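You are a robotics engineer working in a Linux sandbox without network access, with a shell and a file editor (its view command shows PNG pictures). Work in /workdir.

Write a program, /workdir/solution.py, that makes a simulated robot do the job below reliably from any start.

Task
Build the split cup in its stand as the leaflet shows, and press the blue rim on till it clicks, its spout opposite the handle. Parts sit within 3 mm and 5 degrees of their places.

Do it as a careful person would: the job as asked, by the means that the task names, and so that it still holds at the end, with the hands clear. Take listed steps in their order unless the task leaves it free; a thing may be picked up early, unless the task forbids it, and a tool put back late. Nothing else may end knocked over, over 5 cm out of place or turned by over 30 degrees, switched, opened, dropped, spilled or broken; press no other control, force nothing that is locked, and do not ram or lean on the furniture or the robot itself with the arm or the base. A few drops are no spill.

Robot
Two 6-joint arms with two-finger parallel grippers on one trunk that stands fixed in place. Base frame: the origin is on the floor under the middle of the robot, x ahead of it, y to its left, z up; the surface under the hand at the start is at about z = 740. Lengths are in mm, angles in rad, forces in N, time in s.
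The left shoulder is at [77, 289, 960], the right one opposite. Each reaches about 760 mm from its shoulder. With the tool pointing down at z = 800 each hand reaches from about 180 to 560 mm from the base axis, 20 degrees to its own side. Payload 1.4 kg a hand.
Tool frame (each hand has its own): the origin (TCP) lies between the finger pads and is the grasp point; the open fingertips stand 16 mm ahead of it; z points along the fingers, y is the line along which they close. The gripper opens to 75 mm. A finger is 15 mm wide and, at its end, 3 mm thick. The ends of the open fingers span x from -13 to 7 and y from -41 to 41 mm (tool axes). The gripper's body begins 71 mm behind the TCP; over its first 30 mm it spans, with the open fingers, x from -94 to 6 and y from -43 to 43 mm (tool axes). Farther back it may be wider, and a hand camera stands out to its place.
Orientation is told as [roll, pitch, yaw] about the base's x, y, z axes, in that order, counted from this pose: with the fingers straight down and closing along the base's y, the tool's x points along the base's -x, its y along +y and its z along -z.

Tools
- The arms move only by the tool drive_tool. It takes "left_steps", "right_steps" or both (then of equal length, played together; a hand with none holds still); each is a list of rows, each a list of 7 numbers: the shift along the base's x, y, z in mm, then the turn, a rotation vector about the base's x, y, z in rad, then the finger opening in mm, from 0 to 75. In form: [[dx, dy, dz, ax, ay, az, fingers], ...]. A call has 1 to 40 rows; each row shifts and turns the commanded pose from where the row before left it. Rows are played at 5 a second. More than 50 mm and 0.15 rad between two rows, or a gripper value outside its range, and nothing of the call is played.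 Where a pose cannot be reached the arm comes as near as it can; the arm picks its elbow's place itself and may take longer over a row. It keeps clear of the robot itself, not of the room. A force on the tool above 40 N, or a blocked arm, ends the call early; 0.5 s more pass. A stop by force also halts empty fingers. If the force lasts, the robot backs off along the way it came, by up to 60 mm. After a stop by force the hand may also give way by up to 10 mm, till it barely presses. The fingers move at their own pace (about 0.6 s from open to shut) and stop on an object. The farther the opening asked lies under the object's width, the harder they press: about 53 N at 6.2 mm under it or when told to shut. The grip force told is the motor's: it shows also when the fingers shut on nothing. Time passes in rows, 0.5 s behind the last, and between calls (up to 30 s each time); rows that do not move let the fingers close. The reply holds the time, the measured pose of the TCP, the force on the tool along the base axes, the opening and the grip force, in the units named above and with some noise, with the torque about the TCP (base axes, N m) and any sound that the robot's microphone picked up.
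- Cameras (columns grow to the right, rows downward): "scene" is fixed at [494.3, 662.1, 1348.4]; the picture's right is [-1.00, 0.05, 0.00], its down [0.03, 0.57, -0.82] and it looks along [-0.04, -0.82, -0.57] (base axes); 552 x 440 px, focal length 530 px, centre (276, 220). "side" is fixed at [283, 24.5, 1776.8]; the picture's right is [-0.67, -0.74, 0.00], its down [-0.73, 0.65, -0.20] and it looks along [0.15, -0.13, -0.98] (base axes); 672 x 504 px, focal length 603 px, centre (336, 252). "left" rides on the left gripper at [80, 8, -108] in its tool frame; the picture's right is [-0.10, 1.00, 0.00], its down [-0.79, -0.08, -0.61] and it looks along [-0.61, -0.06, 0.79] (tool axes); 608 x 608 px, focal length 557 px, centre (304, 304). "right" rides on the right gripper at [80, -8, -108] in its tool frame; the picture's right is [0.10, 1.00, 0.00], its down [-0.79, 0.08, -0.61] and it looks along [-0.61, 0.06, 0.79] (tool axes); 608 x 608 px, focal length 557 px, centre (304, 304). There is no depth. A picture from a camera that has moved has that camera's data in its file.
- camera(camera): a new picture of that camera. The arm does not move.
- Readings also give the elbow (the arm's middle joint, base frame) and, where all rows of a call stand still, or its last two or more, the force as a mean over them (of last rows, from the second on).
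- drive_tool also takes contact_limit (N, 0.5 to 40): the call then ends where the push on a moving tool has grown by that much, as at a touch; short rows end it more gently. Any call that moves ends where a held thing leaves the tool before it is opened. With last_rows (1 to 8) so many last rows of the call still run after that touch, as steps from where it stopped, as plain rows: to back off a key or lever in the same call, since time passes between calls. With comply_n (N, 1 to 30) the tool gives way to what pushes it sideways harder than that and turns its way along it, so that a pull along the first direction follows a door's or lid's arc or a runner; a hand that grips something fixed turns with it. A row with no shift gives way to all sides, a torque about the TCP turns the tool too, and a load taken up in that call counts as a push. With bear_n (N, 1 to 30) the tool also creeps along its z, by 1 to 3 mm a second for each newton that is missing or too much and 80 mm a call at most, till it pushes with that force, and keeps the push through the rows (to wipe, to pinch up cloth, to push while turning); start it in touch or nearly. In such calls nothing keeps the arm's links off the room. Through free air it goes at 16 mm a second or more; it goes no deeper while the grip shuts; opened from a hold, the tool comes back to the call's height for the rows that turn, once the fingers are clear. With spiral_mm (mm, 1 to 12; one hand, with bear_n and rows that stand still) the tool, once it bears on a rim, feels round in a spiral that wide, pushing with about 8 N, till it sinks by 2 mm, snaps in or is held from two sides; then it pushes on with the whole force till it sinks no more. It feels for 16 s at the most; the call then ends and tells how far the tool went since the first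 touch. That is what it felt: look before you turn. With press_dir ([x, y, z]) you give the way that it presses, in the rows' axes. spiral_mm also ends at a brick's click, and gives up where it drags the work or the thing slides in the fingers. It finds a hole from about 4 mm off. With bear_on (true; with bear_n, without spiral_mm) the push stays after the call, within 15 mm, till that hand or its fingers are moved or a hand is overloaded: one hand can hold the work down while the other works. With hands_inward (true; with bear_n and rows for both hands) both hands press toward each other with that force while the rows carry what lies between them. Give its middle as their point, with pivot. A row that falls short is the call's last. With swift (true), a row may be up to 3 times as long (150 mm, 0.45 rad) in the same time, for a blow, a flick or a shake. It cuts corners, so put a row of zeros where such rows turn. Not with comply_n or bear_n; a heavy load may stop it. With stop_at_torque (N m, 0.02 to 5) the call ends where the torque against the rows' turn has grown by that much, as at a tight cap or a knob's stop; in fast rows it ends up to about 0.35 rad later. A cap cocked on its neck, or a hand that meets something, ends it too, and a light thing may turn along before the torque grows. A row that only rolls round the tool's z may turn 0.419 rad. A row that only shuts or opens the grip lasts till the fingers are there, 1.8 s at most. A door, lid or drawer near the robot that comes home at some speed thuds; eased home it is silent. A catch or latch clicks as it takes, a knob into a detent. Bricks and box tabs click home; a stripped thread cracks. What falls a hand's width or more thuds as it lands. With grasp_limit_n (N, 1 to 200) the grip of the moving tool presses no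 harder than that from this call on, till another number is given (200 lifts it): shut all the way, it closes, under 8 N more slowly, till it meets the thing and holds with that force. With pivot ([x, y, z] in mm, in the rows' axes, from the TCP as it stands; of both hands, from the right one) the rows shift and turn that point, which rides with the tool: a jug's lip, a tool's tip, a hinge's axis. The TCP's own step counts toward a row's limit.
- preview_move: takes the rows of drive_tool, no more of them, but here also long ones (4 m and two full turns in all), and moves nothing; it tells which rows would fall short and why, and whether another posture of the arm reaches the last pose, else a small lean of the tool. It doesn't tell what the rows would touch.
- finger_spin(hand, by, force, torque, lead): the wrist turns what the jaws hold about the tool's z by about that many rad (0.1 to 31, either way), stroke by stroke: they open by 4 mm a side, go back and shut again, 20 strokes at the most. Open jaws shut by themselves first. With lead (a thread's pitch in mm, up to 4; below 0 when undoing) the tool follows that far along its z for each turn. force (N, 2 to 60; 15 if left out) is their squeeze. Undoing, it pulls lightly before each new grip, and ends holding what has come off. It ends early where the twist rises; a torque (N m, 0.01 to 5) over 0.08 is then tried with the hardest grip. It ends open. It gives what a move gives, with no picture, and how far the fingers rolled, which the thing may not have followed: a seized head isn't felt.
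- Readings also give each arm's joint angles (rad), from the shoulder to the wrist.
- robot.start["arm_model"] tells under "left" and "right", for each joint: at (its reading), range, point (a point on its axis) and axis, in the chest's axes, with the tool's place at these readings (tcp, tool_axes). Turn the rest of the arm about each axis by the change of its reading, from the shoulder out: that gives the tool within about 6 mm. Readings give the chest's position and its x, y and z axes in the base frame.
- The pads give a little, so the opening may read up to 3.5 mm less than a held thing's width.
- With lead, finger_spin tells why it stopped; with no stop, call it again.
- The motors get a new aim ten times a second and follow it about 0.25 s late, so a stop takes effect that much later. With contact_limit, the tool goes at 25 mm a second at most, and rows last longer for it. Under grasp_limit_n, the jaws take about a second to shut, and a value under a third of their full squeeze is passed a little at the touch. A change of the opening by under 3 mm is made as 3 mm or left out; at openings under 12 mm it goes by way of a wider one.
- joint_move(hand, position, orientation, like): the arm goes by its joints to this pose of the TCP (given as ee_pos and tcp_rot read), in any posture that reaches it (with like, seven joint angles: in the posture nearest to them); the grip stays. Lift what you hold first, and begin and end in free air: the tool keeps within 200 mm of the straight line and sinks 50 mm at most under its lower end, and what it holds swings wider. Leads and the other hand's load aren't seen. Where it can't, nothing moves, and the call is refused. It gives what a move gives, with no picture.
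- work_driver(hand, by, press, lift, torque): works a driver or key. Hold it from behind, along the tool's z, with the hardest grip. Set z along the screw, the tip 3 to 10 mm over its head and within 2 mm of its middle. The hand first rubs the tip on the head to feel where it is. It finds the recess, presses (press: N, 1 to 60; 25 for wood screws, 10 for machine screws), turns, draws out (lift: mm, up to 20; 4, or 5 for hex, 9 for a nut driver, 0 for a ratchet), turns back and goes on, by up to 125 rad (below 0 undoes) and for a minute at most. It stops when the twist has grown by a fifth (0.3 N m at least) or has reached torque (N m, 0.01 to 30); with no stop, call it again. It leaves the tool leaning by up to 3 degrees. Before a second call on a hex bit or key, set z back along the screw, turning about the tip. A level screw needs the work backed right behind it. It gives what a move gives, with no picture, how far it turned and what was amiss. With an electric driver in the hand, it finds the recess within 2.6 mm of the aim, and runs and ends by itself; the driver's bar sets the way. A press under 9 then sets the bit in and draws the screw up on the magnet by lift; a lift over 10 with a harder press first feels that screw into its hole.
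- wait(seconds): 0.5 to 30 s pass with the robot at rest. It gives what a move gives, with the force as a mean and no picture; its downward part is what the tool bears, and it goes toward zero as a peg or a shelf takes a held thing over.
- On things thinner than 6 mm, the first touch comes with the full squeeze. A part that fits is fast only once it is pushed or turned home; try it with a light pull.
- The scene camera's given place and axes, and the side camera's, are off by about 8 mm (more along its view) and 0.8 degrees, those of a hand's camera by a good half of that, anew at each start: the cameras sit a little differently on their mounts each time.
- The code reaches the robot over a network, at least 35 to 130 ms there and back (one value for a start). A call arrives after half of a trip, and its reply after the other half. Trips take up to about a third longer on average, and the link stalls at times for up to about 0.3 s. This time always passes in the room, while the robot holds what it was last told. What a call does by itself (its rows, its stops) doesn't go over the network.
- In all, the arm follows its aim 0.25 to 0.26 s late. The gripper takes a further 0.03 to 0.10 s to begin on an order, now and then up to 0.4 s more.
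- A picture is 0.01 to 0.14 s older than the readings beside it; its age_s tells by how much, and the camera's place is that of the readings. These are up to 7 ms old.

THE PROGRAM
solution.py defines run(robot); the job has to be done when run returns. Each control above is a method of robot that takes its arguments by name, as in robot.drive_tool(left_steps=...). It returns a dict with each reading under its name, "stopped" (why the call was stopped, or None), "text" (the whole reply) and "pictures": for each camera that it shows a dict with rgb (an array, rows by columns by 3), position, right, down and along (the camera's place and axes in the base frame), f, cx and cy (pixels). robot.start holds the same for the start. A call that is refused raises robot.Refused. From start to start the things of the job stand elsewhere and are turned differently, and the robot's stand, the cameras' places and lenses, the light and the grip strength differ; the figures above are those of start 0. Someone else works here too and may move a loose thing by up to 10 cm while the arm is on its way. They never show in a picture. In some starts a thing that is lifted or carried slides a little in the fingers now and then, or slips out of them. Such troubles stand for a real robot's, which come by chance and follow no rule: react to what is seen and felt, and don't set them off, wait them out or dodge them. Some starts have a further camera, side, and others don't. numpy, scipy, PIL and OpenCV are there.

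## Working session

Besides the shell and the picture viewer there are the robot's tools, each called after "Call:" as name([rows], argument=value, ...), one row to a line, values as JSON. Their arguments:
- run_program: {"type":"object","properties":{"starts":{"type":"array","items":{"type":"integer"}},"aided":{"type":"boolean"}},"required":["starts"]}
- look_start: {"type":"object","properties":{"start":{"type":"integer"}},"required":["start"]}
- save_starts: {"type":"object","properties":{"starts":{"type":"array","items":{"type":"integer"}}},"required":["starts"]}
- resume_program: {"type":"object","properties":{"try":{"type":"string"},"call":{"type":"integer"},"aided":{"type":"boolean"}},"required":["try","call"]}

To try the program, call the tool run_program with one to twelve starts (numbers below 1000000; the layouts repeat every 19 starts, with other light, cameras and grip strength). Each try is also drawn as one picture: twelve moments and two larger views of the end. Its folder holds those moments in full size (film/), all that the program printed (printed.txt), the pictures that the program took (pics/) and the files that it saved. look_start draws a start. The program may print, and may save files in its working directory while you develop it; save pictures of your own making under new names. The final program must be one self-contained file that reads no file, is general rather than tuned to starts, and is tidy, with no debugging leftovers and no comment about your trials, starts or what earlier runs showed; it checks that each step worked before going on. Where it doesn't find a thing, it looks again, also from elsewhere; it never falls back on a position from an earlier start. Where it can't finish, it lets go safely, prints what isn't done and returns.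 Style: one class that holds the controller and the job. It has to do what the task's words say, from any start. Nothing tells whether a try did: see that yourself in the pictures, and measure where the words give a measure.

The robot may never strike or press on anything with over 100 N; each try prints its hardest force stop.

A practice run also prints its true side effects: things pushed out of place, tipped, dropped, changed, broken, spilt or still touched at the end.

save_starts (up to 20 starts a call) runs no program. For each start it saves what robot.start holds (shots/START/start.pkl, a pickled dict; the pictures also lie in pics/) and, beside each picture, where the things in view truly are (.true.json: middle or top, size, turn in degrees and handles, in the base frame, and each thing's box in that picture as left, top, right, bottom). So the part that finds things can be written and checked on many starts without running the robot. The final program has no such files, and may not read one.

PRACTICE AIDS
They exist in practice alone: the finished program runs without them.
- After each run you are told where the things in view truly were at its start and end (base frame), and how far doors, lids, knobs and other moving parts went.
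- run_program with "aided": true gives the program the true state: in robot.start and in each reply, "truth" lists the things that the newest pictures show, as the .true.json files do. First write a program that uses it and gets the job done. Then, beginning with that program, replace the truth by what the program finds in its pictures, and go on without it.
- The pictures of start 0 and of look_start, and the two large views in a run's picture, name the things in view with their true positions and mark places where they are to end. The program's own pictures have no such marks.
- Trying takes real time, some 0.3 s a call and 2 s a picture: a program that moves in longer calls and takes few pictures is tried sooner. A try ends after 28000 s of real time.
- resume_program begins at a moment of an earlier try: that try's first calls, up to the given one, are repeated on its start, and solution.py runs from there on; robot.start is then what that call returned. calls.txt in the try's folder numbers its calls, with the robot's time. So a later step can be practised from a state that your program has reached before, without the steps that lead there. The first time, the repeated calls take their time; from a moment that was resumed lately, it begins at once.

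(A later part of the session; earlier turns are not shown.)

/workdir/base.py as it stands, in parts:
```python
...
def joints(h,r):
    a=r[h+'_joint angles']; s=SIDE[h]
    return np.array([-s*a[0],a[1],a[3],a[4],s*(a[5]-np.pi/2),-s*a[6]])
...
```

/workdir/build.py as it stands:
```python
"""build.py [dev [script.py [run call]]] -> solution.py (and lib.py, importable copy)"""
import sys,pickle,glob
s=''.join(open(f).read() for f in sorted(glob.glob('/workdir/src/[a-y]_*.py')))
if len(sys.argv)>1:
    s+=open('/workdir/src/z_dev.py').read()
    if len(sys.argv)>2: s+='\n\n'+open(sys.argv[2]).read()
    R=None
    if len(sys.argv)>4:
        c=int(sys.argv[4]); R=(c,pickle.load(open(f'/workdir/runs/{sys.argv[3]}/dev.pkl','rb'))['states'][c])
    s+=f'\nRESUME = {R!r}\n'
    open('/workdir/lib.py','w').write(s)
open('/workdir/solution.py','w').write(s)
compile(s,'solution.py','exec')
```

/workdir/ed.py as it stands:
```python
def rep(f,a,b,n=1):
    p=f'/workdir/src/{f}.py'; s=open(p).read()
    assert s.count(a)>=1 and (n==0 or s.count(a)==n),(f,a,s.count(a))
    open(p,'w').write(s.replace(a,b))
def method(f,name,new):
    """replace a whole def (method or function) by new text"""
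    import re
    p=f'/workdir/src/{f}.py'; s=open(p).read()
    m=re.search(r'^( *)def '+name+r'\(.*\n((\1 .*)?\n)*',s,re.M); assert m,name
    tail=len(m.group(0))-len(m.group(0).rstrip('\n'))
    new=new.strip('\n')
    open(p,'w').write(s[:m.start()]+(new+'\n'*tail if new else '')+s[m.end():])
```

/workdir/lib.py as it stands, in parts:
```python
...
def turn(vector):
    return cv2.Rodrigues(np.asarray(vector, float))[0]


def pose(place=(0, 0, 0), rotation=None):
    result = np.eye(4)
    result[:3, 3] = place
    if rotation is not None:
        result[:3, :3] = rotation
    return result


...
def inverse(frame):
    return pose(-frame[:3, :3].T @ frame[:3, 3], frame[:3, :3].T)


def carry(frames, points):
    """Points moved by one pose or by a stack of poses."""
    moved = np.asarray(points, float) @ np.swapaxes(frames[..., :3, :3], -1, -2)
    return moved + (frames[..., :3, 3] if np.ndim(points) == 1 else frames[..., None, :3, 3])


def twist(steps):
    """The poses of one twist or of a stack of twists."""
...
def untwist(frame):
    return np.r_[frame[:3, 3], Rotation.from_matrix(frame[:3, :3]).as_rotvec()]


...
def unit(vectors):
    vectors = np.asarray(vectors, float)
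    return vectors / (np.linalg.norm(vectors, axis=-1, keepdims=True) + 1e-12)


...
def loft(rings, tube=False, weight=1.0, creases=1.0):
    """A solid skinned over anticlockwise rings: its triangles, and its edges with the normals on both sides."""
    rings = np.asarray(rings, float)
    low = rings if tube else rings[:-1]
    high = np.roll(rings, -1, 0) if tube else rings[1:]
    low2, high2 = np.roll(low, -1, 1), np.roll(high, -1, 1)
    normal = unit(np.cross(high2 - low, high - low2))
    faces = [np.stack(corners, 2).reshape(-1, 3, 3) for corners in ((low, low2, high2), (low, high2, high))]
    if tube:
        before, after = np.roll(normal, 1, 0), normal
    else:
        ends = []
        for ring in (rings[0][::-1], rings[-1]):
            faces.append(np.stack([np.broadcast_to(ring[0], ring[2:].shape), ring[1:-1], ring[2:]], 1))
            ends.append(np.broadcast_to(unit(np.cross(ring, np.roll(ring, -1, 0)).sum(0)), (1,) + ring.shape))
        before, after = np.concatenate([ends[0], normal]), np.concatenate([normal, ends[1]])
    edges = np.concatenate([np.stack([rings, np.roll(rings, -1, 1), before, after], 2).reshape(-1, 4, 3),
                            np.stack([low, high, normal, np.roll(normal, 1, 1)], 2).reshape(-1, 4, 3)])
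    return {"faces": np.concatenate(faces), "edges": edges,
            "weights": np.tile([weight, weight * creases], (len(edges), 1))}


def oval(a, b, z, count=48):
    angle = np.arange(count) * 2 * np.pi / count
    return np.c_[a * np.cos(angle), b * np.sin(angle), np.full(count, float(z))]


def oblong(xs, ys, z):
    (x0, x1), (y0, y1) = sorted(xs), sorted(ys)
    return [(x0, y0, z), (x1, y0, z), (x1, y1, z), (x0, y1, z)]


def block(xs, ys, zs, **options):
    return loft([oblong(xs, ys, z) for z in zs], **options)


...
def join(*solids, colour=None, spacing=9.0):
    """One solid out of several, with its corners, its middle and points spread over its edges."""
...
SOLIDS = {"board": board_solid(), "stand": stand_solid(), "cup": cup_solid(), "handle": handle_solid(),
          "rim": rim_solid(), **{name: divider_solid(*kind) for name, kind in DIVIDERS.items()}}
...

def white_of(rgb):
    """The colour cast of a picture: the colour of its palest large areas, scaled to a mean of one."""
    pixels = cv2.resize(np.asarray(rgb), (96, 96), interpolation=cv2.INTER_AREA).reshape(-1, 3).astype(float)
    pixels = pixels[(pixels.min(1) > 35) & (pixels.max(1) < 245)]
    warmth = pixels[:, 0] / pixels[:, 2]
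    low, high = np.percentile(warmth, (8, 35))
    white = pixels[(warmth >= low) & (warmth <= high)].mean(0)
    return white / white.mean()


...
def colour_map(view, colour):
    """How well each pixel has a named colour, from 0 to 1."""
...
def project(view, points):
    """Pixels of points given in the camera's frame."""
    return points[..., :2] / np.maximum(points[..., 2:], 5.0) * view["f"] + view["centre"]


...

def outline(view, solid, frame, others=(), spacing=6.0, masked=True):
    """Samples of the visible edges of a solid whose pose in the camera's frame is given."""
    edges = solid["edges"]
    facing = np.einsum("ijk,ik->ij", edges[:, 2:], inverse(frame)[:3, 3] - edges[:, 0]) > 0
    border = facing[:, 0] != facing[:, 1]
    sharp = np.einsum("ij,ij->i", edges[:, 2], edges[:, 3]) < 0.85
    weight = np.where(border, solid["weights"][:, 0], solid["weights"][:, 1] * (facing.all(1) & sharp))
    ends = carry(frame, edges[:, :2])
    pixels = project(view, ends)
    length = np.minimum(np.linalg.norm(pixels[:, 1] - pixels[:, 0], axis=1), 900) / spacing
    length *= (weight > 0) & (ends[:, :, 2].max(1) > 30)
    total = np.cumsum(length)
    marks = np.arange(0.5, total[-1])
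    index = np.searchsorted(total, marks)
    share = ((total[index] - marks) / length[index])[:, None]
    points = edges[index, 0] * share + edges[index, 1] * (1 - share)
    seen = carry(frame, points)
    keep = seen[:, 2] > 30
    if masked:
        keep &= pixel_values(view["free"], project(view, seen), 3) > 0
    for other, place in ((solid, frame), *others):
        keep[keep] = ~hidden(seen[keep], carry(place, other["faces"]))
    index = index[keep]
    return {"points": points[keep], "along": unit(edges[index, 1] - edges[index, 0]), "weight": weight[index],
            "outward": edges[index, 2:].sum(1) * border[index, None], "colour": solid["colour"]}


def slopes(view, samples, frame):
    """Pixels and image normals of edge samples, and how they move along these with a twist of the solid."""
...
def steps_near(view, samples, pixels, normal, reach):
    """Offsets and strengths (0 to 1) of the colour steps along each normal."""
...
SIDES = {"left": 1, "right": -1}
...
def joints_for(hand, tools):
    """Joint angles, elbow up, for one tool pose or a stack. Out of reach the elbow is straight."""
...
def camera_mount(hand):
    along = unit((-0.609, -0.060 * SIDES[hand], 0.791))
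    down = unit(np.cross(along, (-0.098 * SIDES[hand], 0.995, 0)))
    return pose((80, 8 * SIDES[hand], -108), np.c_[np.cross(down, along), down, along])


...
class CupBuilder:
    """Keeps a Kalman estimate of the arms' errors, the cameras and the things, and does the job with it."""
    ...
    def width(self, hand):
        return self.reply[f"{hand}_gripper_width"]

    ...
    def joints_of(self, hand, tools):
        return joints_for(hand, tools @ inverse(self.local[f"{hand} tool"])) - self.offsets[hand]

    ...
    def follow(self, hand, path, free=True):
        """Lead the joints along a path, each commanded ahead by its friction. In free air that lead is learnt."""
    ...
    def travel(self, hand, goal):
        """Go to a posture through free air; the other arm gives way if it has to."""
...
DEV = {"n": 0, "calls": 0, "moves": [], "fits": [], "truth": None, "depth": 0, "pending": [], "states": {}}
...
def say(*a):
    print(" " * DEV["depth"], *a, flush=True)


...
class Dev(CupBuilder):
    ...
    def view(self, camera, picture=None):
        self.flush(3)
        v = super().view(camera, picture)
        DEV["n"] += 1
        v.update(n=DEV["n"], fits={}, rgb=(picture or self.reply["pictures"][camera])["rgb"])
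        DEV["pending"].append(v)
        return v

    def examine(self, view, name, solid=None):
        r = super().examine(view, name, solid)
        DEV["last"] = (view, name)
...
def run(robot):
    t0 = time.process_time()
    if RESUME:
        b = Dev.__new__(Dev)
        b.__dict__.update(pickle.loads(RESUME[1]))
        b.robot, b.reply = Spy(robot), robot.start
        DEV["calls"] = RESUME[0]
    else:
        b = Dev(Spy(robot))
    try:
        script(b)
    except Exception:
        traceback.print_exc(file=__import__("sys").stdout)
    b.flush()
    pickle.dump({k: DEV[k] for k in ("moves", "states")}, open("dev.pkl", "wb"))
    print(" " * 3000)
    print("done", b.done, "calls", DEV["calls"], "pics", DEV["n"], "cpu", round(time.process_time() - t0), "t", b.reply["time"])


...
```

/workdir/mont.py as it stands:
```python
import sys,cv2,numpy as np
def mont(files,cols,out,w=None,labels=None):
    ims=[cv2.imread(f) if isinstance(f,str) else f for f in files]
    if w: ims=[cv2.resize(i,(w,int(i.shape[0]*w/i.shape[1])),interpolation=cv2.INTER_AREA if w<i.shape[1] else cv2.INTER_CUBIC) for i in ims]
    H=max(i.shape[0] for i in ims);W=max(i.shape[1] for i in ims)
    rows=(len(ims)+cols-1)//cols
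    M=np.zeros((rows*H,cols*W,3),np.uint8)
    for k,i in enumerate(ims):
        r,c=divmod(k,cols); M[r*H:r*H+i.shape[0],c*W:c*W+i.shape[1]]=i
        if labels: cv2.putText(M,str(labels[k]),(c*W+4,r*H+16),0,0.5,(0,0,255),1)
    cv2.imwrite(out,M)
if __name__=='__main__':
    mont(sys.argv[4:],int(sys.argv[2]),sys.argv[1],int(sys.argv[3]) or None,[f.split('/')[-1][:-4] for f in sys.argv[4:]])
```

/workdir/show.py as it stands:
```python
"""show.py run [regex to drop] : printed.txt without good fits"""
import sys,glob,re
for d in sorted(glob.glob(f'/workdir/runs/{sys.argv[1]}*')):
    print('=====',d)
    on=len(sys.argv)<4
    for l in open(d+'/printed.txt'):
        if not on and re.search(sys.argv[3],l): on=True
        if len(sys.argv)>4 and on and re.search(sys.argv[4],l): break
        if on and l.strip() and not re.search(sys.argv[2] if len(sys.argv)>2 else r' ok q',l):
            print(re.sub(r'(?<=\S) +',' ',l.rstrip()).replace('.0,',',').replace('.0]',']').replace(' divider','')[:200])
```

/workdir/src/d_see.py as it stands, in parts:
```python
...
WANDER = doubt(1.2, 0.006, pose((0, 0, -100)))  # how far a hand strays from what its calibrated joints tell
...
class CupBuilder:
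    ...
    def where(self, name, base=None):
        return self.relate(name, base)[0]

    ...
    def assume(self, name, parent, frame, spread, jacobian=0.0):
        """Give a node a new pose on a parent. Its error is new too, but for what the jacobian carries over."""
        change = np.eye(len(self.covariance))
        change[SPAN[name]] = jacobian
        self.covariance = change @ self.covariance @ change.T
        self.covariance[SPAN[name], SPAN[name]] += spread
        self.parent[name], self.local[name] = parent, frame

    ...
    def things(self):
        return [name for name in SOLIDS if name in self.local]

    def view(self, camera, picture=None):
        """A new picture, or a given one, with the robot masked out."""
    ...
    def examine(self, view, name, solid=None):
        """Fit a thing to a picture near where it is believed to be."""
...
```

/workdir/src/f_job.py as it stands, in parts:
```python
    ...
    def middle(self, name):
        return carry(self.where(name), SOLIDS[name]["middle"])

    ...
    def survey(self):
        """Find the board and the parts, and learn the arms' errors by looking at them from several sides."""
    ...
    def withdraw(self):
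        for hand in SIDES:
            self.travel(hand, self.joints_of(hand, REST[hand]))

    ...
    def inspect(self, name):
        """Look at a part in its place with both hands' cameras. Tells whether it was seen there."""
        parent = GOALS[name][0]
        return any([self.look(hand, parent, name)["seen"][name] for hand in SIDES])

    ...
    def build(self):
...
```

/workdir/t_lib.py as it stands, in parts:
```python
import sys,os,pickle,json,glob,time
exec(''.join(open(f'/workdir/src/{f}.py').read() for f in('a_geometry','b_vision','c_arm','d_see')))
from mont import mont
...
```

View /workdir/v/a.png

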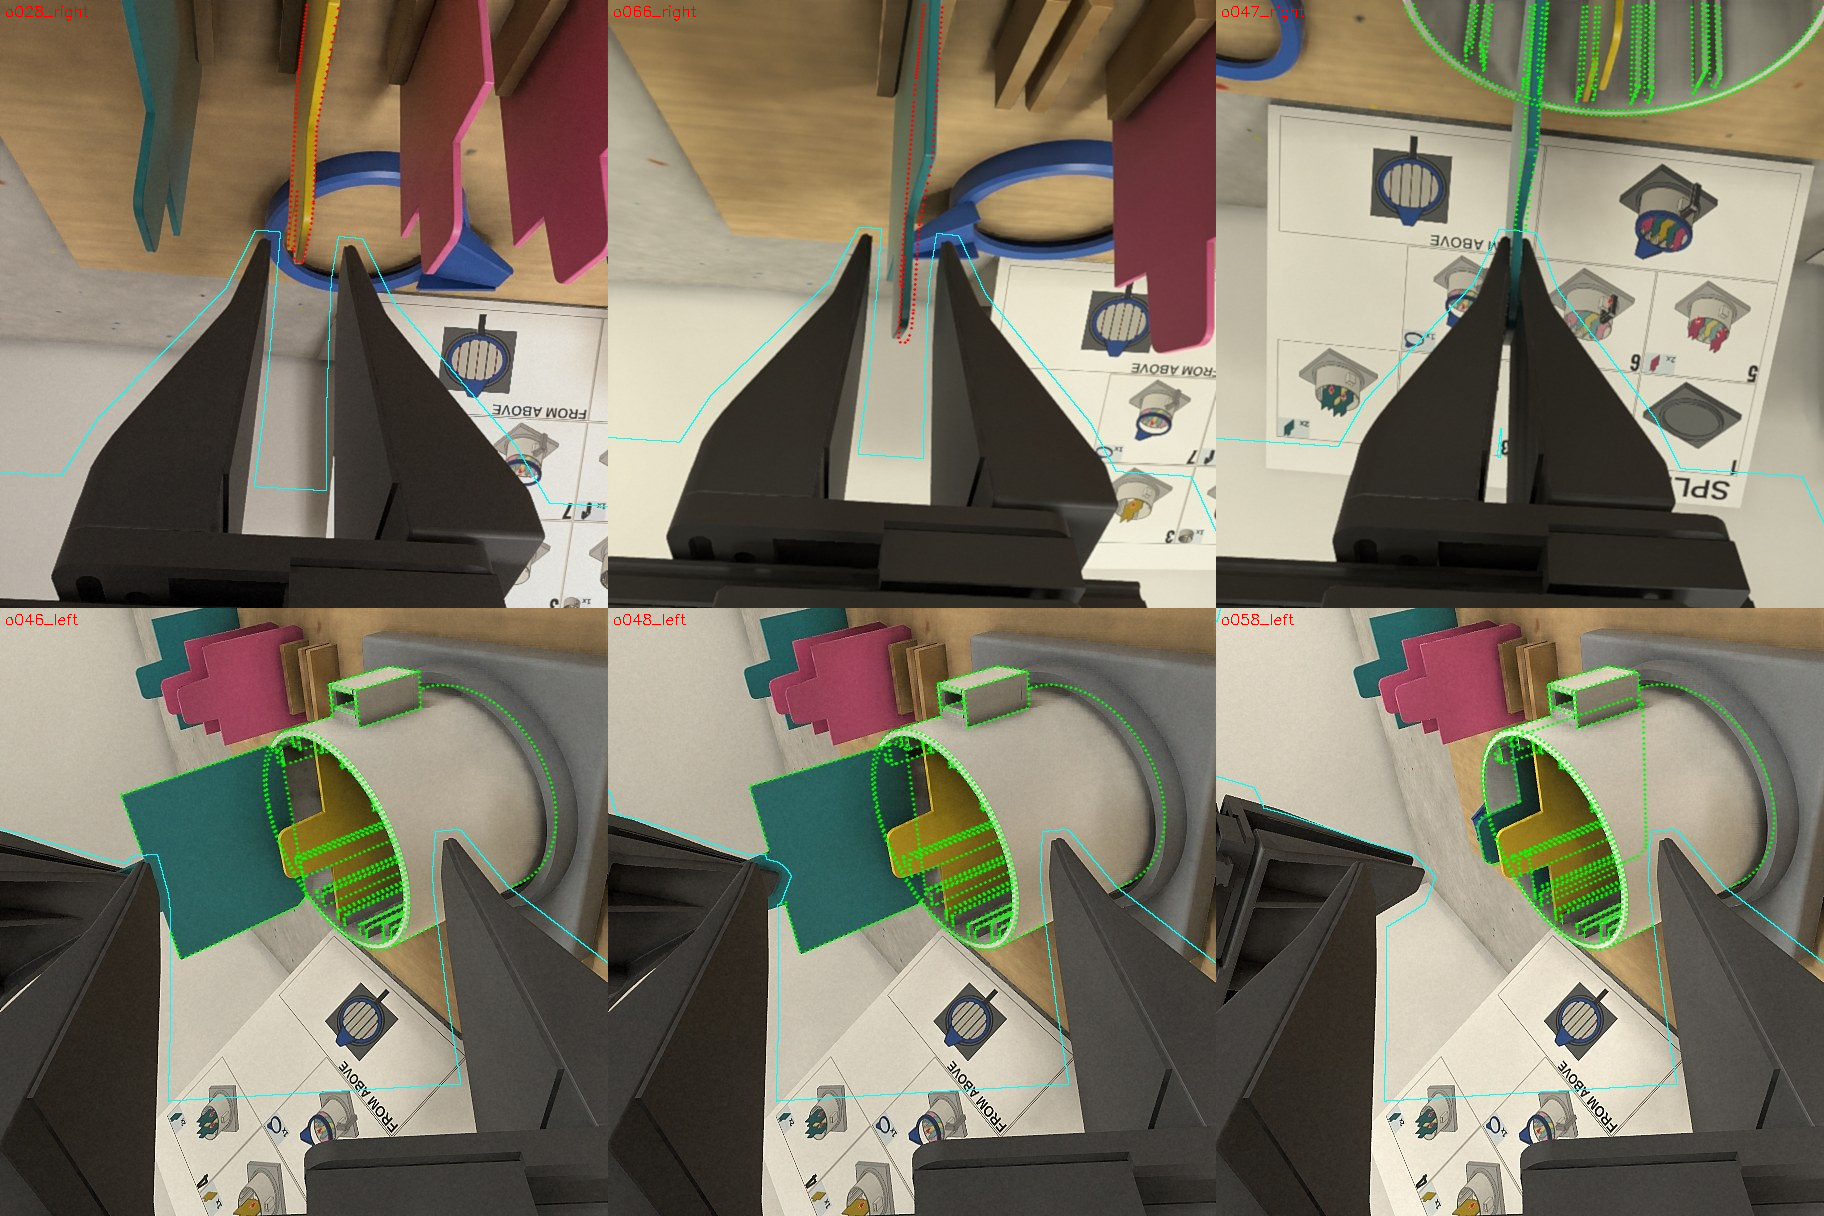

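```bash
cd /workdir && python - <<'EOF'
from ed import *
rep('b_vision','''    facing = np.einsum("ijk,ik->ij", edges[:, 2:], inverse(frame)[:3, 3] - edges[:, 0]) > 0
    border = facing[:, 0] != facing[:, 1]
    sharp = np.einsum("ij,ij->i", edges[:, 2], edges[:, 3]) < 0.85
    weight = np.where(border, solid["weights"][:, 0], solid["weights"][:, 1] * (facing.all(1) & sharp))
''','''    least, most = np.sort(np.einsum("ijk,ik->ij", edges[:, 2:], unit(inverse(frame)[:3, 3] - edges[:, 0]))).T
    sharp = np.einsum("ij,ij->i", edges[:, 2], edges[:, 3]) < 0.85
    border = (most > GRAZING) & (least < GRAZING * sharp)
    weight = np.select([border, (most > 0) & (least < 0), sharp & (least > 0)],
                       [solid["weights"][:, 0] * np.where(least < 0, 1, 0.6),
                        solid["weights"][:, 0] * np.where(sharp, 0.6, 1), solid["weights"][:, 1]])
''')
rep('b_vision','''}


def white_of''','''}
GRAZING = 0.14  # a face seen more flatly than this loses its colour


def white_of''')
rep('z_dev','''    print(" " * DEV["depth"], *a, flush=True)''','''    with open("log.txt", "a") as f:
        print(" " * DEV["depth"], *a, file=f)''')
rep('z_dev','''    print(" " * 3000)\n''','')
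rep('z_dev','''        DEV["pending"].append(v)
''','''        DEV["pending"].append(v)
        DEV["fits"].append({"n": v["n"], "call": DEV["calls"], "camera": camera, "parent": dict(self.parent), "local": dict(self.local), "offsets": dict(self.offsets), "joints": dict(self.joints),
                            "reply": {k: x for k, x in self.reply.items() if k != "pictures"}, "fits": v["fits"], "cov": self.covariance.astype(np.float32), "white": self.white[camera],
                            "picture": {k: x for k, x in (picture or self.reply["pictures"][camera]).items() if k != "rgb"}})
''')
rep('z_dev','("moves", "states")','("moves", "states", "fits")')
EOF
sed -i 's/printed.txt/log.txt/' show.py
cat > s_play.py <<'EOF'
def script(b):
    b.survey()
    rng=np.random.default_rng(1); D=[]
    for h,lean in (("right",0.55),("left",0.3)):
        b.withdraw()
        T=pose(b.middle("stand")+(-50-60*lean,0,95),turn((np.pi-lean)*Y)); q0=b.joints_of(h,T); b.travel(h,q0)
        for i in range(30):
            m=rng.random(6)<0.5
            goal=np.where(m,q0+rng.uniform(-1,1,6)*[.012,.015,.015,.02,.02,.03],b.joints[h]); before=b.joints[h]
            b.follow(h,[goal]); q1=b.joints[h]
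            b.assume(h+" tool",h+" joints",pose(),WANDER*9)
            v=b.view(h); r=b.examine(v,"stand"); p=b.reply["pictures"][h]
            E=pose(p['position'],Rotation.from_matrix(np.c_[p['right'],p['down'],p['along']]).as_matrix())
            true=joints_for(h,b.where("stand")@inverse(r["frame"])@inverse(b.local[h]))
            D.append((h,before,goal,q1,b.joints[h],joints_for(h,E@inverse(camera_mount(h))),true,b.command[h]))
    say(b.reply["text"])
    pickle.dump(D,open("D.pkl","wb"))
EOF
python build.py dev s_play.py; ls runs/008_start7/pics | head -8; du -sh runs/008_start7; df -h /workdir | tail -1
```

```text
000_left.json
000_left.png
000_right.json
000_right.png
000_scene.json
000_scene.png
000_side.json
000_side.png
55M	runs/008_start7
/dev/vda        252G  1.8G   80G   3% /
```

Call:
run_program(starts=[7,5], aided=true)

```text
start 7: the program ran to its end; ended at 173 s after 149 calls; force stops 0; side effects: none; picture: runs/009_start7/film.png
truly, at the start (base frame, mm): split cup middle [520.0, 172.0, 791.0], turned -15.0 degrees; wide divider middle [470.0, -305.0, 801.0], turned -90.0 degrees; medium divider middle [470.0, -185.0, 801.0], turned -90.0 degrees; medium divider middle [470.0, -345.0, 801.0], turned -90.0 degrees; narrow divider middle [470.0, -267.0, 801.0], turned -90.0 degrees; narrow divider middle [470.0, -227.0, 801.0], turned -90.0 degrees; cup handle middle [405.0, 204.0, 757.0], turned 33.0 degrees; spout rim middle [619.0, -260.0, 765.0], turned -167.0 degrees; cup stand middle [505.0, -35.0, 763.0], turned -90.0 degrees; split cup board middle [555.0, -35.0, 777.0], turned -90.0 degrees
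truly, at the end (base frame, mm): split cup middle [520.0, 172.0, 791.0], turned -15.0 degrees; wide divider middle [470.0, -305.0, 801.0], turned -90.0 degrees; medium divider middle [470.0, -185.0, 801.0], turned -90.0 degrees; medium divider middle [470.0, -345.0, 801.0], turned -90.0 degrees; narrow divider middle [470.0, -267.0, 801.0], turned -90.0 degrees; narrow divider middle [470.0, -227.0, 801.0], turned -90.0 degrees; cup handle middle [405.0, 204.0, 757.0], turned 33.0 degrees; spout rim middle [619.0, -260.0, 765.0], turned -167.0 degrees; cup stand middle [505.0, -35.0, 763.0], turned -90.0 degrees; split cup board middle [555.0, -35.0, 777.0], turned -90.0 degrees; split cup leaflet middle [830.0, -35.0, 873.0], turned -90.0 degrees
done [] calls 149 pics 72 cpu 43 t 172.6

start 5: the program ran to its end; ended at 183 s after 149 calls; force stops 0; side effects: none; picture: runs/009_start5/film.png
truly, at the start (base frame, mm): split cup middle [566.0, 150.0, 791.0], turned -2.0 degrees; wide divider middle [470.0, -305.0, 801.0], turned -90.0 degrees; medium divider middle [470.0, -185.0, 801.0], turned -90.0 degrees; medium divider middle [470.0, -345.0, 801.0], turned -90.0 degrees; narrow divider middle [470.0, -266.0, 801.0], turned -90.0 degrees; narrow divider middle [470.0, -226.0, 801.0], turned -90.0 degrees; cup handle middle [471.0, 332.0, 757.0], turned -48.0 degrees; spout rim middle [630.0, -241.0, 765.0], turned 0.0 degrees; cup stand middle [505.0, -35.0, 763.0], turned -90.0 degrees; split cup board middle [555.0, -35.0, 777.0], turned -90.0 degrees
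truly, at the end (base frame, mm): split cup middle [566.0, 150.0, 791.0], turned -2.0 degrees; wide divider middle [470.0, -305.0, 801.0], turned -90.0 degrees; medium divider middle [470.0, -185.0, 801.0], turned -90.0 degrees; medium divider middle [470.0, -345.0, 801.0], turned -90.0 degrees; narrow divider middle [470.0, -266.0, 801.0], turned -90.0 degrees; narrow divider middle [470.0, -226.0, 801.0], turned -90.0 degrees; cup handle middle [471.0, 332.0, 757.0], turned -48.0 degrees; spout rim middle [630.0, -241.0, 765.0], turned 0.0 degrees; cup stand middle [505.0, -35.0, 763.0], turned -90.0 degrees; split cup board middle [555.0, -35.0, 777.0], turned -90.0 degrees; split cup leaflet middle [830.0, -35.0, 873.0], turned -90.0 degrees
done [] calls 149 pics 72 cpu 44 t 183.2
```

```bash
cd /workdir && tail -22 runs/009_start7/log.txt | cut -c1-100 | head -5; python - <<'EOF'
import pickle,numpy as np
np.set_printoptions(precision=1,suppress=True,linewidth=200)
for s in(7,5):
    D=pickle.load(open(f'runs/009_start{s}/D.pkl','rb'))
    for h in('right','left'):
        b,g,q1,q2,qc,qt,c=np.array([d[1:] for d in D if d[0]==h]).transpose(1,0,2)*1000
        print(s,h,'creep',(q2-q1).std(0),'cam-q',(qc-q2).std(0),'true-q',(qt-q2).std(0),'true-cam',(qt-qc).std(0))
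        mv=np.abs(g-b)>1e-6
        print('  ctrl err moved',np.array([np.sqrt(((q2-g)[mv[:,j],j]**2).mean()) for j in range(6)]),'unmoved',np.array([np.sqrt(((q2-g)[~mv[:,j],j]**2).mean()) for j in range(6)]))
        last=np.zeros(6);L=[]
        for d in q2-b: last=np.where(np.abs(d)>2.5,np.sign(d),last); L.append(last)
        L=np.array(L); e=qt-q2; e-=e.mean(0); print('  by dir',(e*L).mean(0)); e=qc-q2; e-=e.mean(0); print('  cam by dir',(e*L).mean(0))
        if s==7 and h=='right':
            for j in(5,0,1):
                print(j,'want',(g-b)[:18,j].round()); print('  got',(q2-b)[:18,j].round()); print('  cam',np.diff(qc[:18,j],prepend=qc[0,j]).round()); print(' true',np.diff(qt[:18,j],prepend=qt[0,j]).round())
EOF
```

```text
  o9 right stand ok q0.66 e188 s2 [ 1.1  2.8 -0.4  2.5 -6.1  6.8]
  o9 right board ok q0.71 e35 s1 [-0.6  0.7 -1.1 -5.2 -2.5  1.9]
  o9 right rim ok q0.67 e55 s2 [-3.6  1.7 -3.3  0.1 -1.3  4.8]
  o9 right first medium divider ok q0.70 e26 s2 [ 0.9  0.8 -0.5 -1.5  0.5  3.6]
  o9 right first narrow divider ok q0.76 e19 s1 [ 0.4  0.1  0.2 -0.7  1.3  3.7]
7 right creep [0. 0. 0. 0. 0. 0.] cam-q [0.7 0.6 0.6 0.8 0.7 0.8] true-q [ 2.9  4.7  9.   9.3  5.1 11.7] true-cam [ 2.6  4.8  9.2  9.5  5.3 11.8]
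  ctrl err moved [1.3 4.1 4.9 3.7 2.5 2.2] unmoved [1.1 1.1 2.6 3.8 1.2 2. ]
  by dir [-1.8 -0.  -4.7 -0.2 -3.5  2.5]
  cam by dir [-0.3  0.2  0.  -0.   0.2  0.1]
5 want [  6.  24.   0.   0.   0. -32.   0.   2. -11.   0.  23.   0.   7.   0. -30.  20.   1.  -0.]
  got [  9.  23.   3.   0.   0. -33.  -5.   0. -11.   0.  23.   2.  10.   0. -29.  17.   2.   0.]
  cam [  0.  22.   4.  -0.   1. -37.  -2.   1. -11.  -0.  23.   2.  10.  -1. -30.  17.   3.   0.]
 true [  0. -11.  36.   2.  -6. -27.  -4. -31.   2.  -7.  25.   4.   9.   1. -39.  45. -28.  27.]
0 want [  0.  -7.   0.  11. -12.   2.   0.   0.  12.   0.   0.   0.   0.  -6.  -7.   0.  -4.   0.]
  got [  0.  -9.   0.  13. -13.   4.   2.   0.  10.   2.   0.   0.   0.  -5.  -9.   0.  -4.   0.]
  cam [  0.  -9.  -1.  12. -11.   3.   2.  -0.  12.   0.   1.   0.  -0.  -5.  -8.  -1.  -3.   0.]
 true [  0. -12.   8.   7.  -8.   2.  -1.  -6.  14.  -0.   1.   0.   1.  -0. -11.   5.  -8.   5.]
1 want [  0.   0.   0.   0.   0.  -2.   6. -21.   0.  -8.   0.   0.   0.  19.   0. -11.   0.   0.]
  got [  0.   0.   0.   0.   2.   0.   5. -12.  -2. -10.   0.   0.   0.  17.   0.  -3.   0.  -2.]
  cam [  0.   1.  -0.  -1.   1.  -0.   6. -13.  -2. -10.   0.  -0.   1.  17.   1.  -4.  -1.  -0.]
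 true [  0. -12.  12.   2.  -3.   2.   8. -23.   3. -13.   1.   1.  -0.  15.  -3.  11. -13.   9.]
7 left creep [0. 0. 0. 0. 0. 0.] cam-q [0.6 0.9 1.6 1.1 0.6 0.8] true-q [2.7 1.6 2.7 2.1 1.4 1.6] true-cam [2.8 1.6 2.6 2.  1.3 1.5]
  ctrl err moved [2.3 5.1 5.5 7.5 3.3 2.6] unmoved [1.1 0.8 1.9 2.9 1.5 2.4]
  by dir [-2.5 -1.1 -1.3  0.4 -1.1 -0.3]
  cam by dir [ 0.2 -0.2 -0.2  0.3 -0.1  0.1]
5 right creep [0. 0. 0. 0. 0. 0.] cam-q [0.5 0.7 0.8 0.9 0.8 1. ] true-q [2.7 2.2 2.2 2.3 2.3 3.7] true-cam [2.6 2.3 2.2 2.3 2.4 3.9]
  ctrl err moved [3.1 5.3 6.1 4.5 3.8 3. ] unmoved [0.8 0.  1.7 1.4 1.9 2.5]
  by dir [-2.3 -0.9  0.8  0.7 -0.8 -0.6]
  cam by dir [-0.1  0.2  0.1  0.5  0.5  0.5]
5 left creep [0. 0. 0. 0. 0. 0.] cam-q [0.6 0.9 2.2 0.8 0.9 0.9] true-q [2.8 1.7 2.9 2.3 1.4 1.8] true-cam [2.7 1.7 3.2 2.5 1.4 1.8]
  ctrl err moved [1.5 5.7 7.4 5.2 2.7 2.1] unmoved [1.  1.  3.2 4.3 1.3 2.3]
  by dir [-2.4 -0.9 -0.8  1.3 -0.8  0.1]
  cam by dir [ 0.  -0.2  0.5  0.   0.3  0.6]
```

```bash
cd /workdir && cat > off.py <<'EOF'
"""offline access to a dev run's pictures and states"""
import glob,os,json
from lib import *
from mont import mont
class _R: Refused=Exception
_C={}
def records(run):
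    if run not in _C: _C.clear(); _C[run]={r['n']:r for r in pickle.load(open(f'/workdir/runs/{run}/dev.pkl','rb'))['fits']}
    return _C[run]
def load(run,n,after=False):
    R=records(run); r=R[n]; s=R.get(n+1,r) if after else r
    b=CupBuilder.__new__(CupBuilder)
    b.parent,b.local,b.offsets,b.joints,b.reply=dict(s['parent']),dict(s['local']),dict(s['offsets']),dict(r['joints']),r['reply']
    b.covariance=s['cov'].astype(float); b.white={r['camera']:r['white']}; b.opening={h:b.width(h) for h in SIDES}
    b.__dict__.update(r.get('more',{}))
    f=sorted(x for x in glob.glob(f'/workdir/runs/{run}/pics/*.png') if not os.path.basename(x).startswith('000'))[n-1]
    assert r['camera'] in f,f
    rgb=cv2.imread(f)[...,::-1]; v=b.view(r['camera'],{**r['picture'],'rgb':rgb}); v.update(rgb=rgb,fits=r['fits'])
    return b,v
def draw(view,items,scale=1,crop=True,others=()):
    im=cv2.resize(view['rgb'][...,::-1].copy(),None,fx=scale,fy=scale,interpolation=cv2.INTER_CUBIC); allp=[]
    for k,(s,T) in enumerate(items):
        o=outline(view,s,T,[x for j,x in enumerate(items) if j!=k]+list(others),spacing=7/scale)
        for p in (project(view,carry(T,o['points']))+.5)*scale-.5:
            allp.append(p); cv2.circle(im,(int(p[0]*16),int(p[1]*16)),12,[(0,0,255),(0,255,0),(255,0,255)][k%3],-1,cv2.LINE_AA,4)
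    if crop and allp:
        a=np.array(allp); lo=np.maximum(a.min(0)-20,0).astype(int); hi=(a.max(0)+20).astype(int); im=im[lo[1]:hi[1],lo[0]:hi[0]]
    return im
EOF
python - <<'EOF'
from off import *
print(records('009_start7')[14]['reply']['text'][:300])
ims=[]
for run,n,s in(('009_start7',14,1.5),('009_start7',9,3)):
    b,v=load(run,n); r=b.examine(v,'stand'); ims.append(draw(v,[(SOLIDS['stand'],r['frame'])],s))
mont(ims,2,'v/a.png')
EOF
```

```text
taken
```

View /workdir/v/a.png

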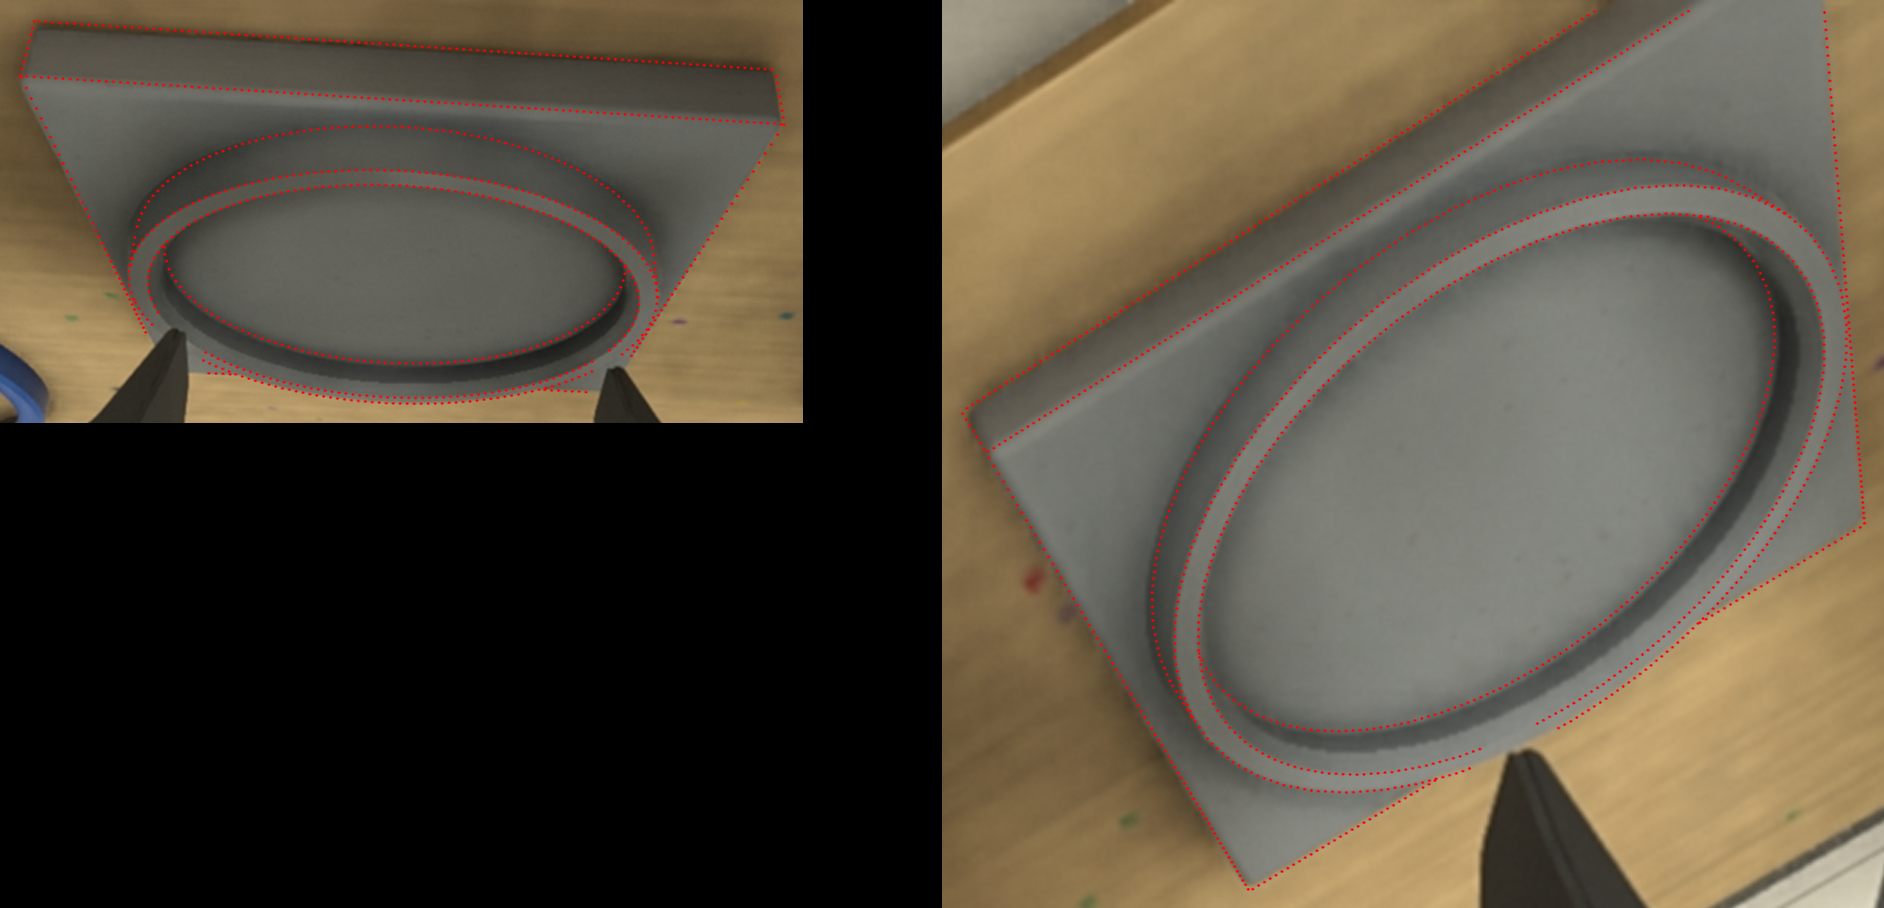

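```bash
cd /workdir && cat >> off.py <<'EOF'
import inspect
exec(inspect.getsource(outline).replace('def outline','def outline2').replace('return {','return {"index":index,"share":share[keep],'))
def gather(runs,match,minev=60,step=1):
    out=[]
    for run in runs:
        last={}
        for n,r in records(run).items():
            for name,f in r['fits'].items():
                if match in name and f['good'] and r['camera'] in SIDES:
                    if any(np.abs(untwist(inverse(x)@f['frame'])*np.repeat((1,150),3)).max()<15 for x in last.get(name,[])): continue
                    b,v=load(run,n,True); oth=[(SOLIDS[o],b.where(o,r['camera'])) for o in b.things() if o!=name]
                    if len(outline(v,SOLIDS[name],f['frame'],oth)['weight'])>minev:
                        colour_map(v,SOLIDS[name]['colour']); del v['hsv']
                        last.setdefault(name,[]).append(f['frame']); v.update(T=f['frame'],oth=oth,name=name,id=(run,n)); out.append(v)
    return out[::step]
def shapefit(build,P,free,views,its=7,reach=5):
    for it in range(its):
        S=build(P); D=[build({**P,k:P[k]+.01})['edges'][:,:2]-S['edges'][:,:2] for k in free]
        n=len(free)+6*len(views); Js=[];pl=[];st=[];W=[]
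        for i,v in enumerate(views):
            o=outline2(v,S,v['T'],v['oth'],spacing=5); px,nm,J=slopes(v,o,v['T']); a,b=steps_near(v,o,px,nm,reach)
            JJ=np.zeros((len(J),n)); JJ[:,len(free)+6*i:len(free)+6*i+6]=J
            for k,d in enumerate(D): JJ[:,k]=((d[o['index'],0]*o['share']+d[o['index'],1]*(1-o['share']))*J[:,:3]).sum(1)*100
            Js.append(JJ);pl.append(a);st.append(b);W.append(o['weight'])
        J=np.concatenate(Js);pl=np.concatenate(pl);st=np.concatenate(st);W=np.concatenate(W); x=np.zeros(n)
        w=max(0.8,reach/2.5*0.75**it)
        for _ in range(6):
            odds=st**2*np.exp(-.5*((pl-(J@x)[:,None])/w)**2); tot=odds.sum(1)+1e-9; s=tot/(tot+.15)
            A=J.T*s*W; x=np.linalg.solve(A@J+np.eye(n)*1.0,A@((odds*pl).sum(1)/tot))
        for k,key in enumerate(free): P[key]+=x[k]
        for i,v in enumerate(views): v['T']=v['T']@twist(x[len(free)+6*i:len(free)+6*i+6])
    print(len(views),'views, sure',np.average(s,weights=W).round(3),{k:round(float(v),2) for k,v in P.items()})
    return P
EOF
cat > t.py <<'EOF'
from off import *
runs=['009_start7','009_start5']
def stand(P):
    d=P['d']
    collar=[oval(P['ao'],P['ao']-d,P['h']),oval(P['ao'],P['ao']-d,P['top']),oval(P['at'],P['at']-d,P['top']),oval(P['ai'],P['ai']-d,P['zc']),oval(P['ai'],P['ai']-d,P['fl'])]
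    return join(block((-85,85),(-P['y'],P['y']),(0,P['h']),creases=0.3),loft(collar,tube=True),colour='grey')
V=gather(runs,'stand',150)
P=dict(d=12.2,ao=76.5,h=17.5,top=29,at=71.4,ai=68,zc=25,fl=18,y=72.5); shapefit(stand,P,list(P),V)
ims=[draw(v,[(stand(P),v['T'])],2) for v in V[:1]]
V=gather(runs,'rim',100)
V.sort(key=lambda v:np.linalg.norm(v['T'][:3,3]))
ims+=[draw(v,[(SOLIDS['rim'],v['T'])],2.3) for v in V[:2]]
mont(ims,3,'v/a.png')
EOF
python t.py
```

```text
12 views, sure 0.747 {'d': 12.45, 'ao': 76.56, 'h': 14.71, 'top': 27.78, 'at': 71.21, 'ai': 68.55, 'zc': 17.69, 'fl': 16.47, 'y': 72.12}
```

View /workdir/v/a.png

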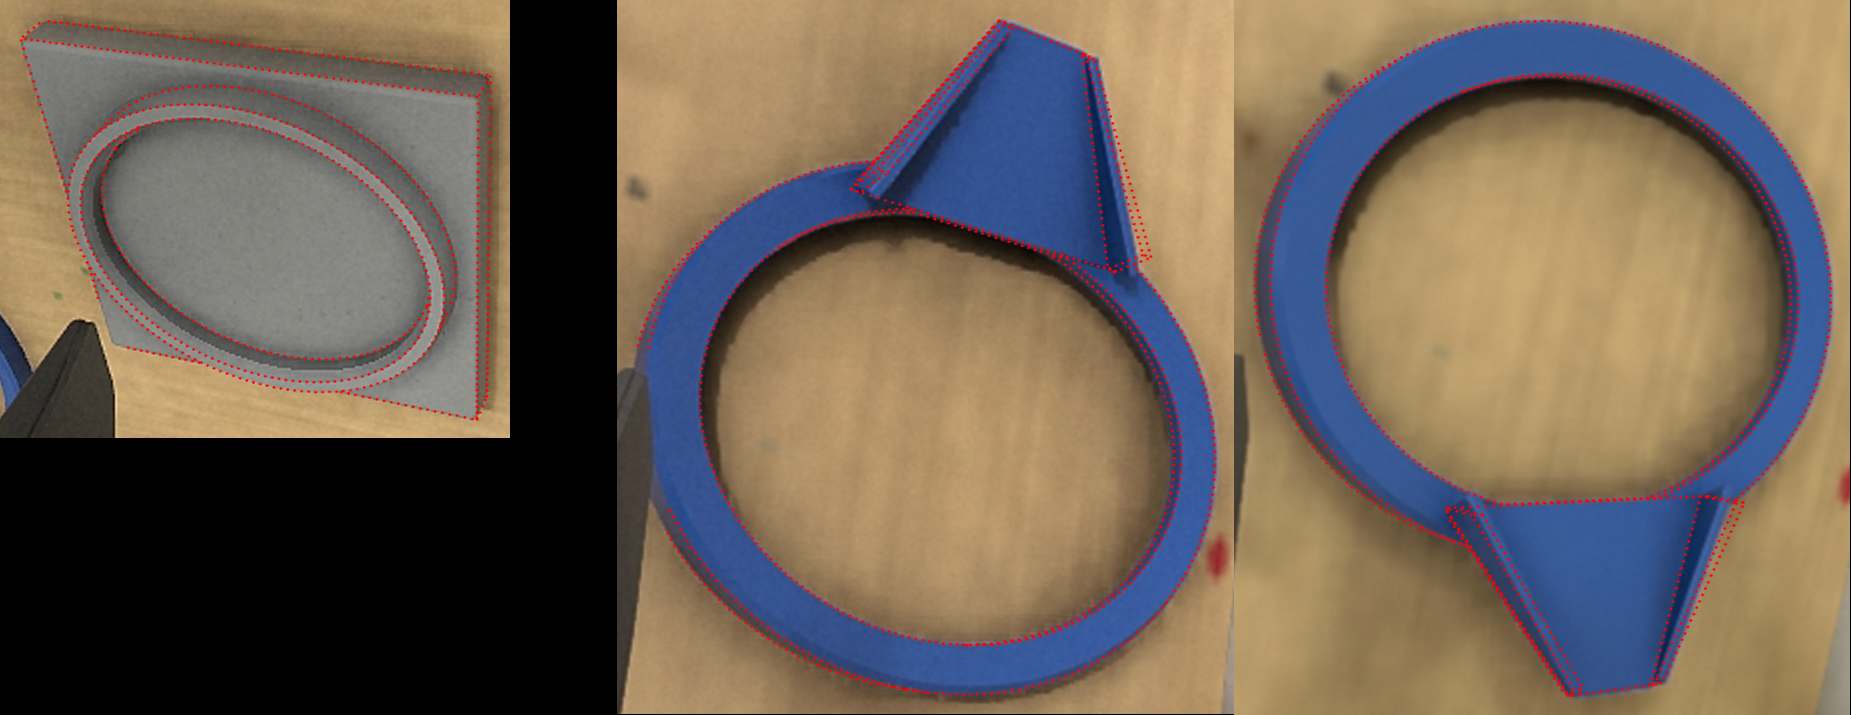

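```bash
cd /workdir && sed -i 's/edges\[:, 3\]) < 0.85/edges[:, 3]) < 0.93/' src/b_vision.py && python build.py dev && cat > t.py <<'EOF'
from off import *
runs=['009_start7','009_start5']
def stand(P):
    d=P['d']; e=P['bev']
    collar=[oval(P['ao'],P['ao']-d,P['h']),oval(P['ao'],P['ao']-d,P['top']),oval(P['at'],P['at']-d,P['top']),oval(P['ai'],P['ai']-d,P['zc']),oval(P['ai'],P['ai']-d,P['h'])]
    plate=loft([oblong((-85+i,85-i),(-P['y']+i,P['y']-i),z) for i,z in((e,P['z0']),(0,P['z0']+e),(0,P['h']-e),(e,P['h']))],creases=0)
    return join(plate,loft(collar,tube=True),colour='grey')
V=gather(runs,'stand',150)
for v in V: v['T']=v['T']@pose(-1*Z)
P=dict(d=12.2,ao=76.5,h=18,top=29.5,at=71.4,ai=68,zc=25,y=72.5,bev=1.5,z0=0); shapefit(stand,P,[k for k in P if k!='h'],V)
ims=[draw(v,[(stand(P),v['T'])],2) for v in V[:1]]
def rim(P):
    a,d,h,i=P['a'],P['d'],P['h'],P['i']
    parts = [loft([oval(a,a-d,0), oval(a,a-d,h-P['c']), oval(a-2,a-d-2,h), oval(i,i-d,h), oval(i,i-d,h-P['t']), oval(69,57,h-P['t']), oval(69,57,0)], tube=True, creases=0.3)]
    x0,y0,z0,x1,y1,z1=[P[k] for k in('x0','y0','z0','x1','y1','z1')]
    lip=np.array([(-x0,y0,z0),(x0,y0,z0),(x1,y1,z1),(-x1,y1,z1)])
    parts.append(loft([lip-2*Z,lip],creases=0.2))
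    wall=np.array([[(x0-2.3,y0,z0),(x0,y0,z0),(x1,y1,z1),(x1-2.3,y1,z1)],[(P['u0']-2.3,P['v0'],P['w0']),(P['u0'],P['v0'],P['w0']),(P['u1'],P['v1'],P['w1']),(P['u1']-2.3,P['v1'],P['w1'])]])
    parts+=[loft(r,weight=0.5,creases=0.3) for r in(wall,wall[:,::-1]*(-1,1,1))]
    return join(*parts,colour='blue')
V=gather(runs,'rim',60)
V.sort(key=lambda v:np.linalg.norm(v['T'][:3,3]))
P=dict(a=72,d=12,h=12.8,i=60.8,c=1,t=3,x0=32,y0=46,z0=13.3,x1=11.8,y1=87,z1=28.6,u0=32,v0=46,w0=22,u1=11.8,v1=86,w1=31)
shapefit(rim,P,[k for k in P if k not in('a','c','w1')],V)
ims+=[draw(v,[(rim(P),v['T'])],2) for v in V[:2]]
mont(ims,3,'v/a.png')
EOF
python t.py; cp t.py m4.py
```

```text
12 views, sure 0.734 {'d': 12.46, 'ao': 76.71, 'h': 18.0, 'top': 31.02, 'at': 71.34, 'ai': 70.33, 'zc': 23.83, 'y': 72.25, 'bev': -0.05, 'z0': 3.24}
10 views, sure 0.72 {'a': 72.0, 'd': 11.61, 'h': 11.18, 'i': 60.63, 'c': 1.0, 't': 4.61, 'x0': 34.96, 'y0': 46.32, 'z0': 11.72, 'x1': 11.45, 'y1': 87.44, 'z1': 28.34, 'u0': 34.38, 'v0': 41.94, 'w0': 23.4, 'u1': 12.0, 'v1': 85.71, 'w1': 31.0}
```

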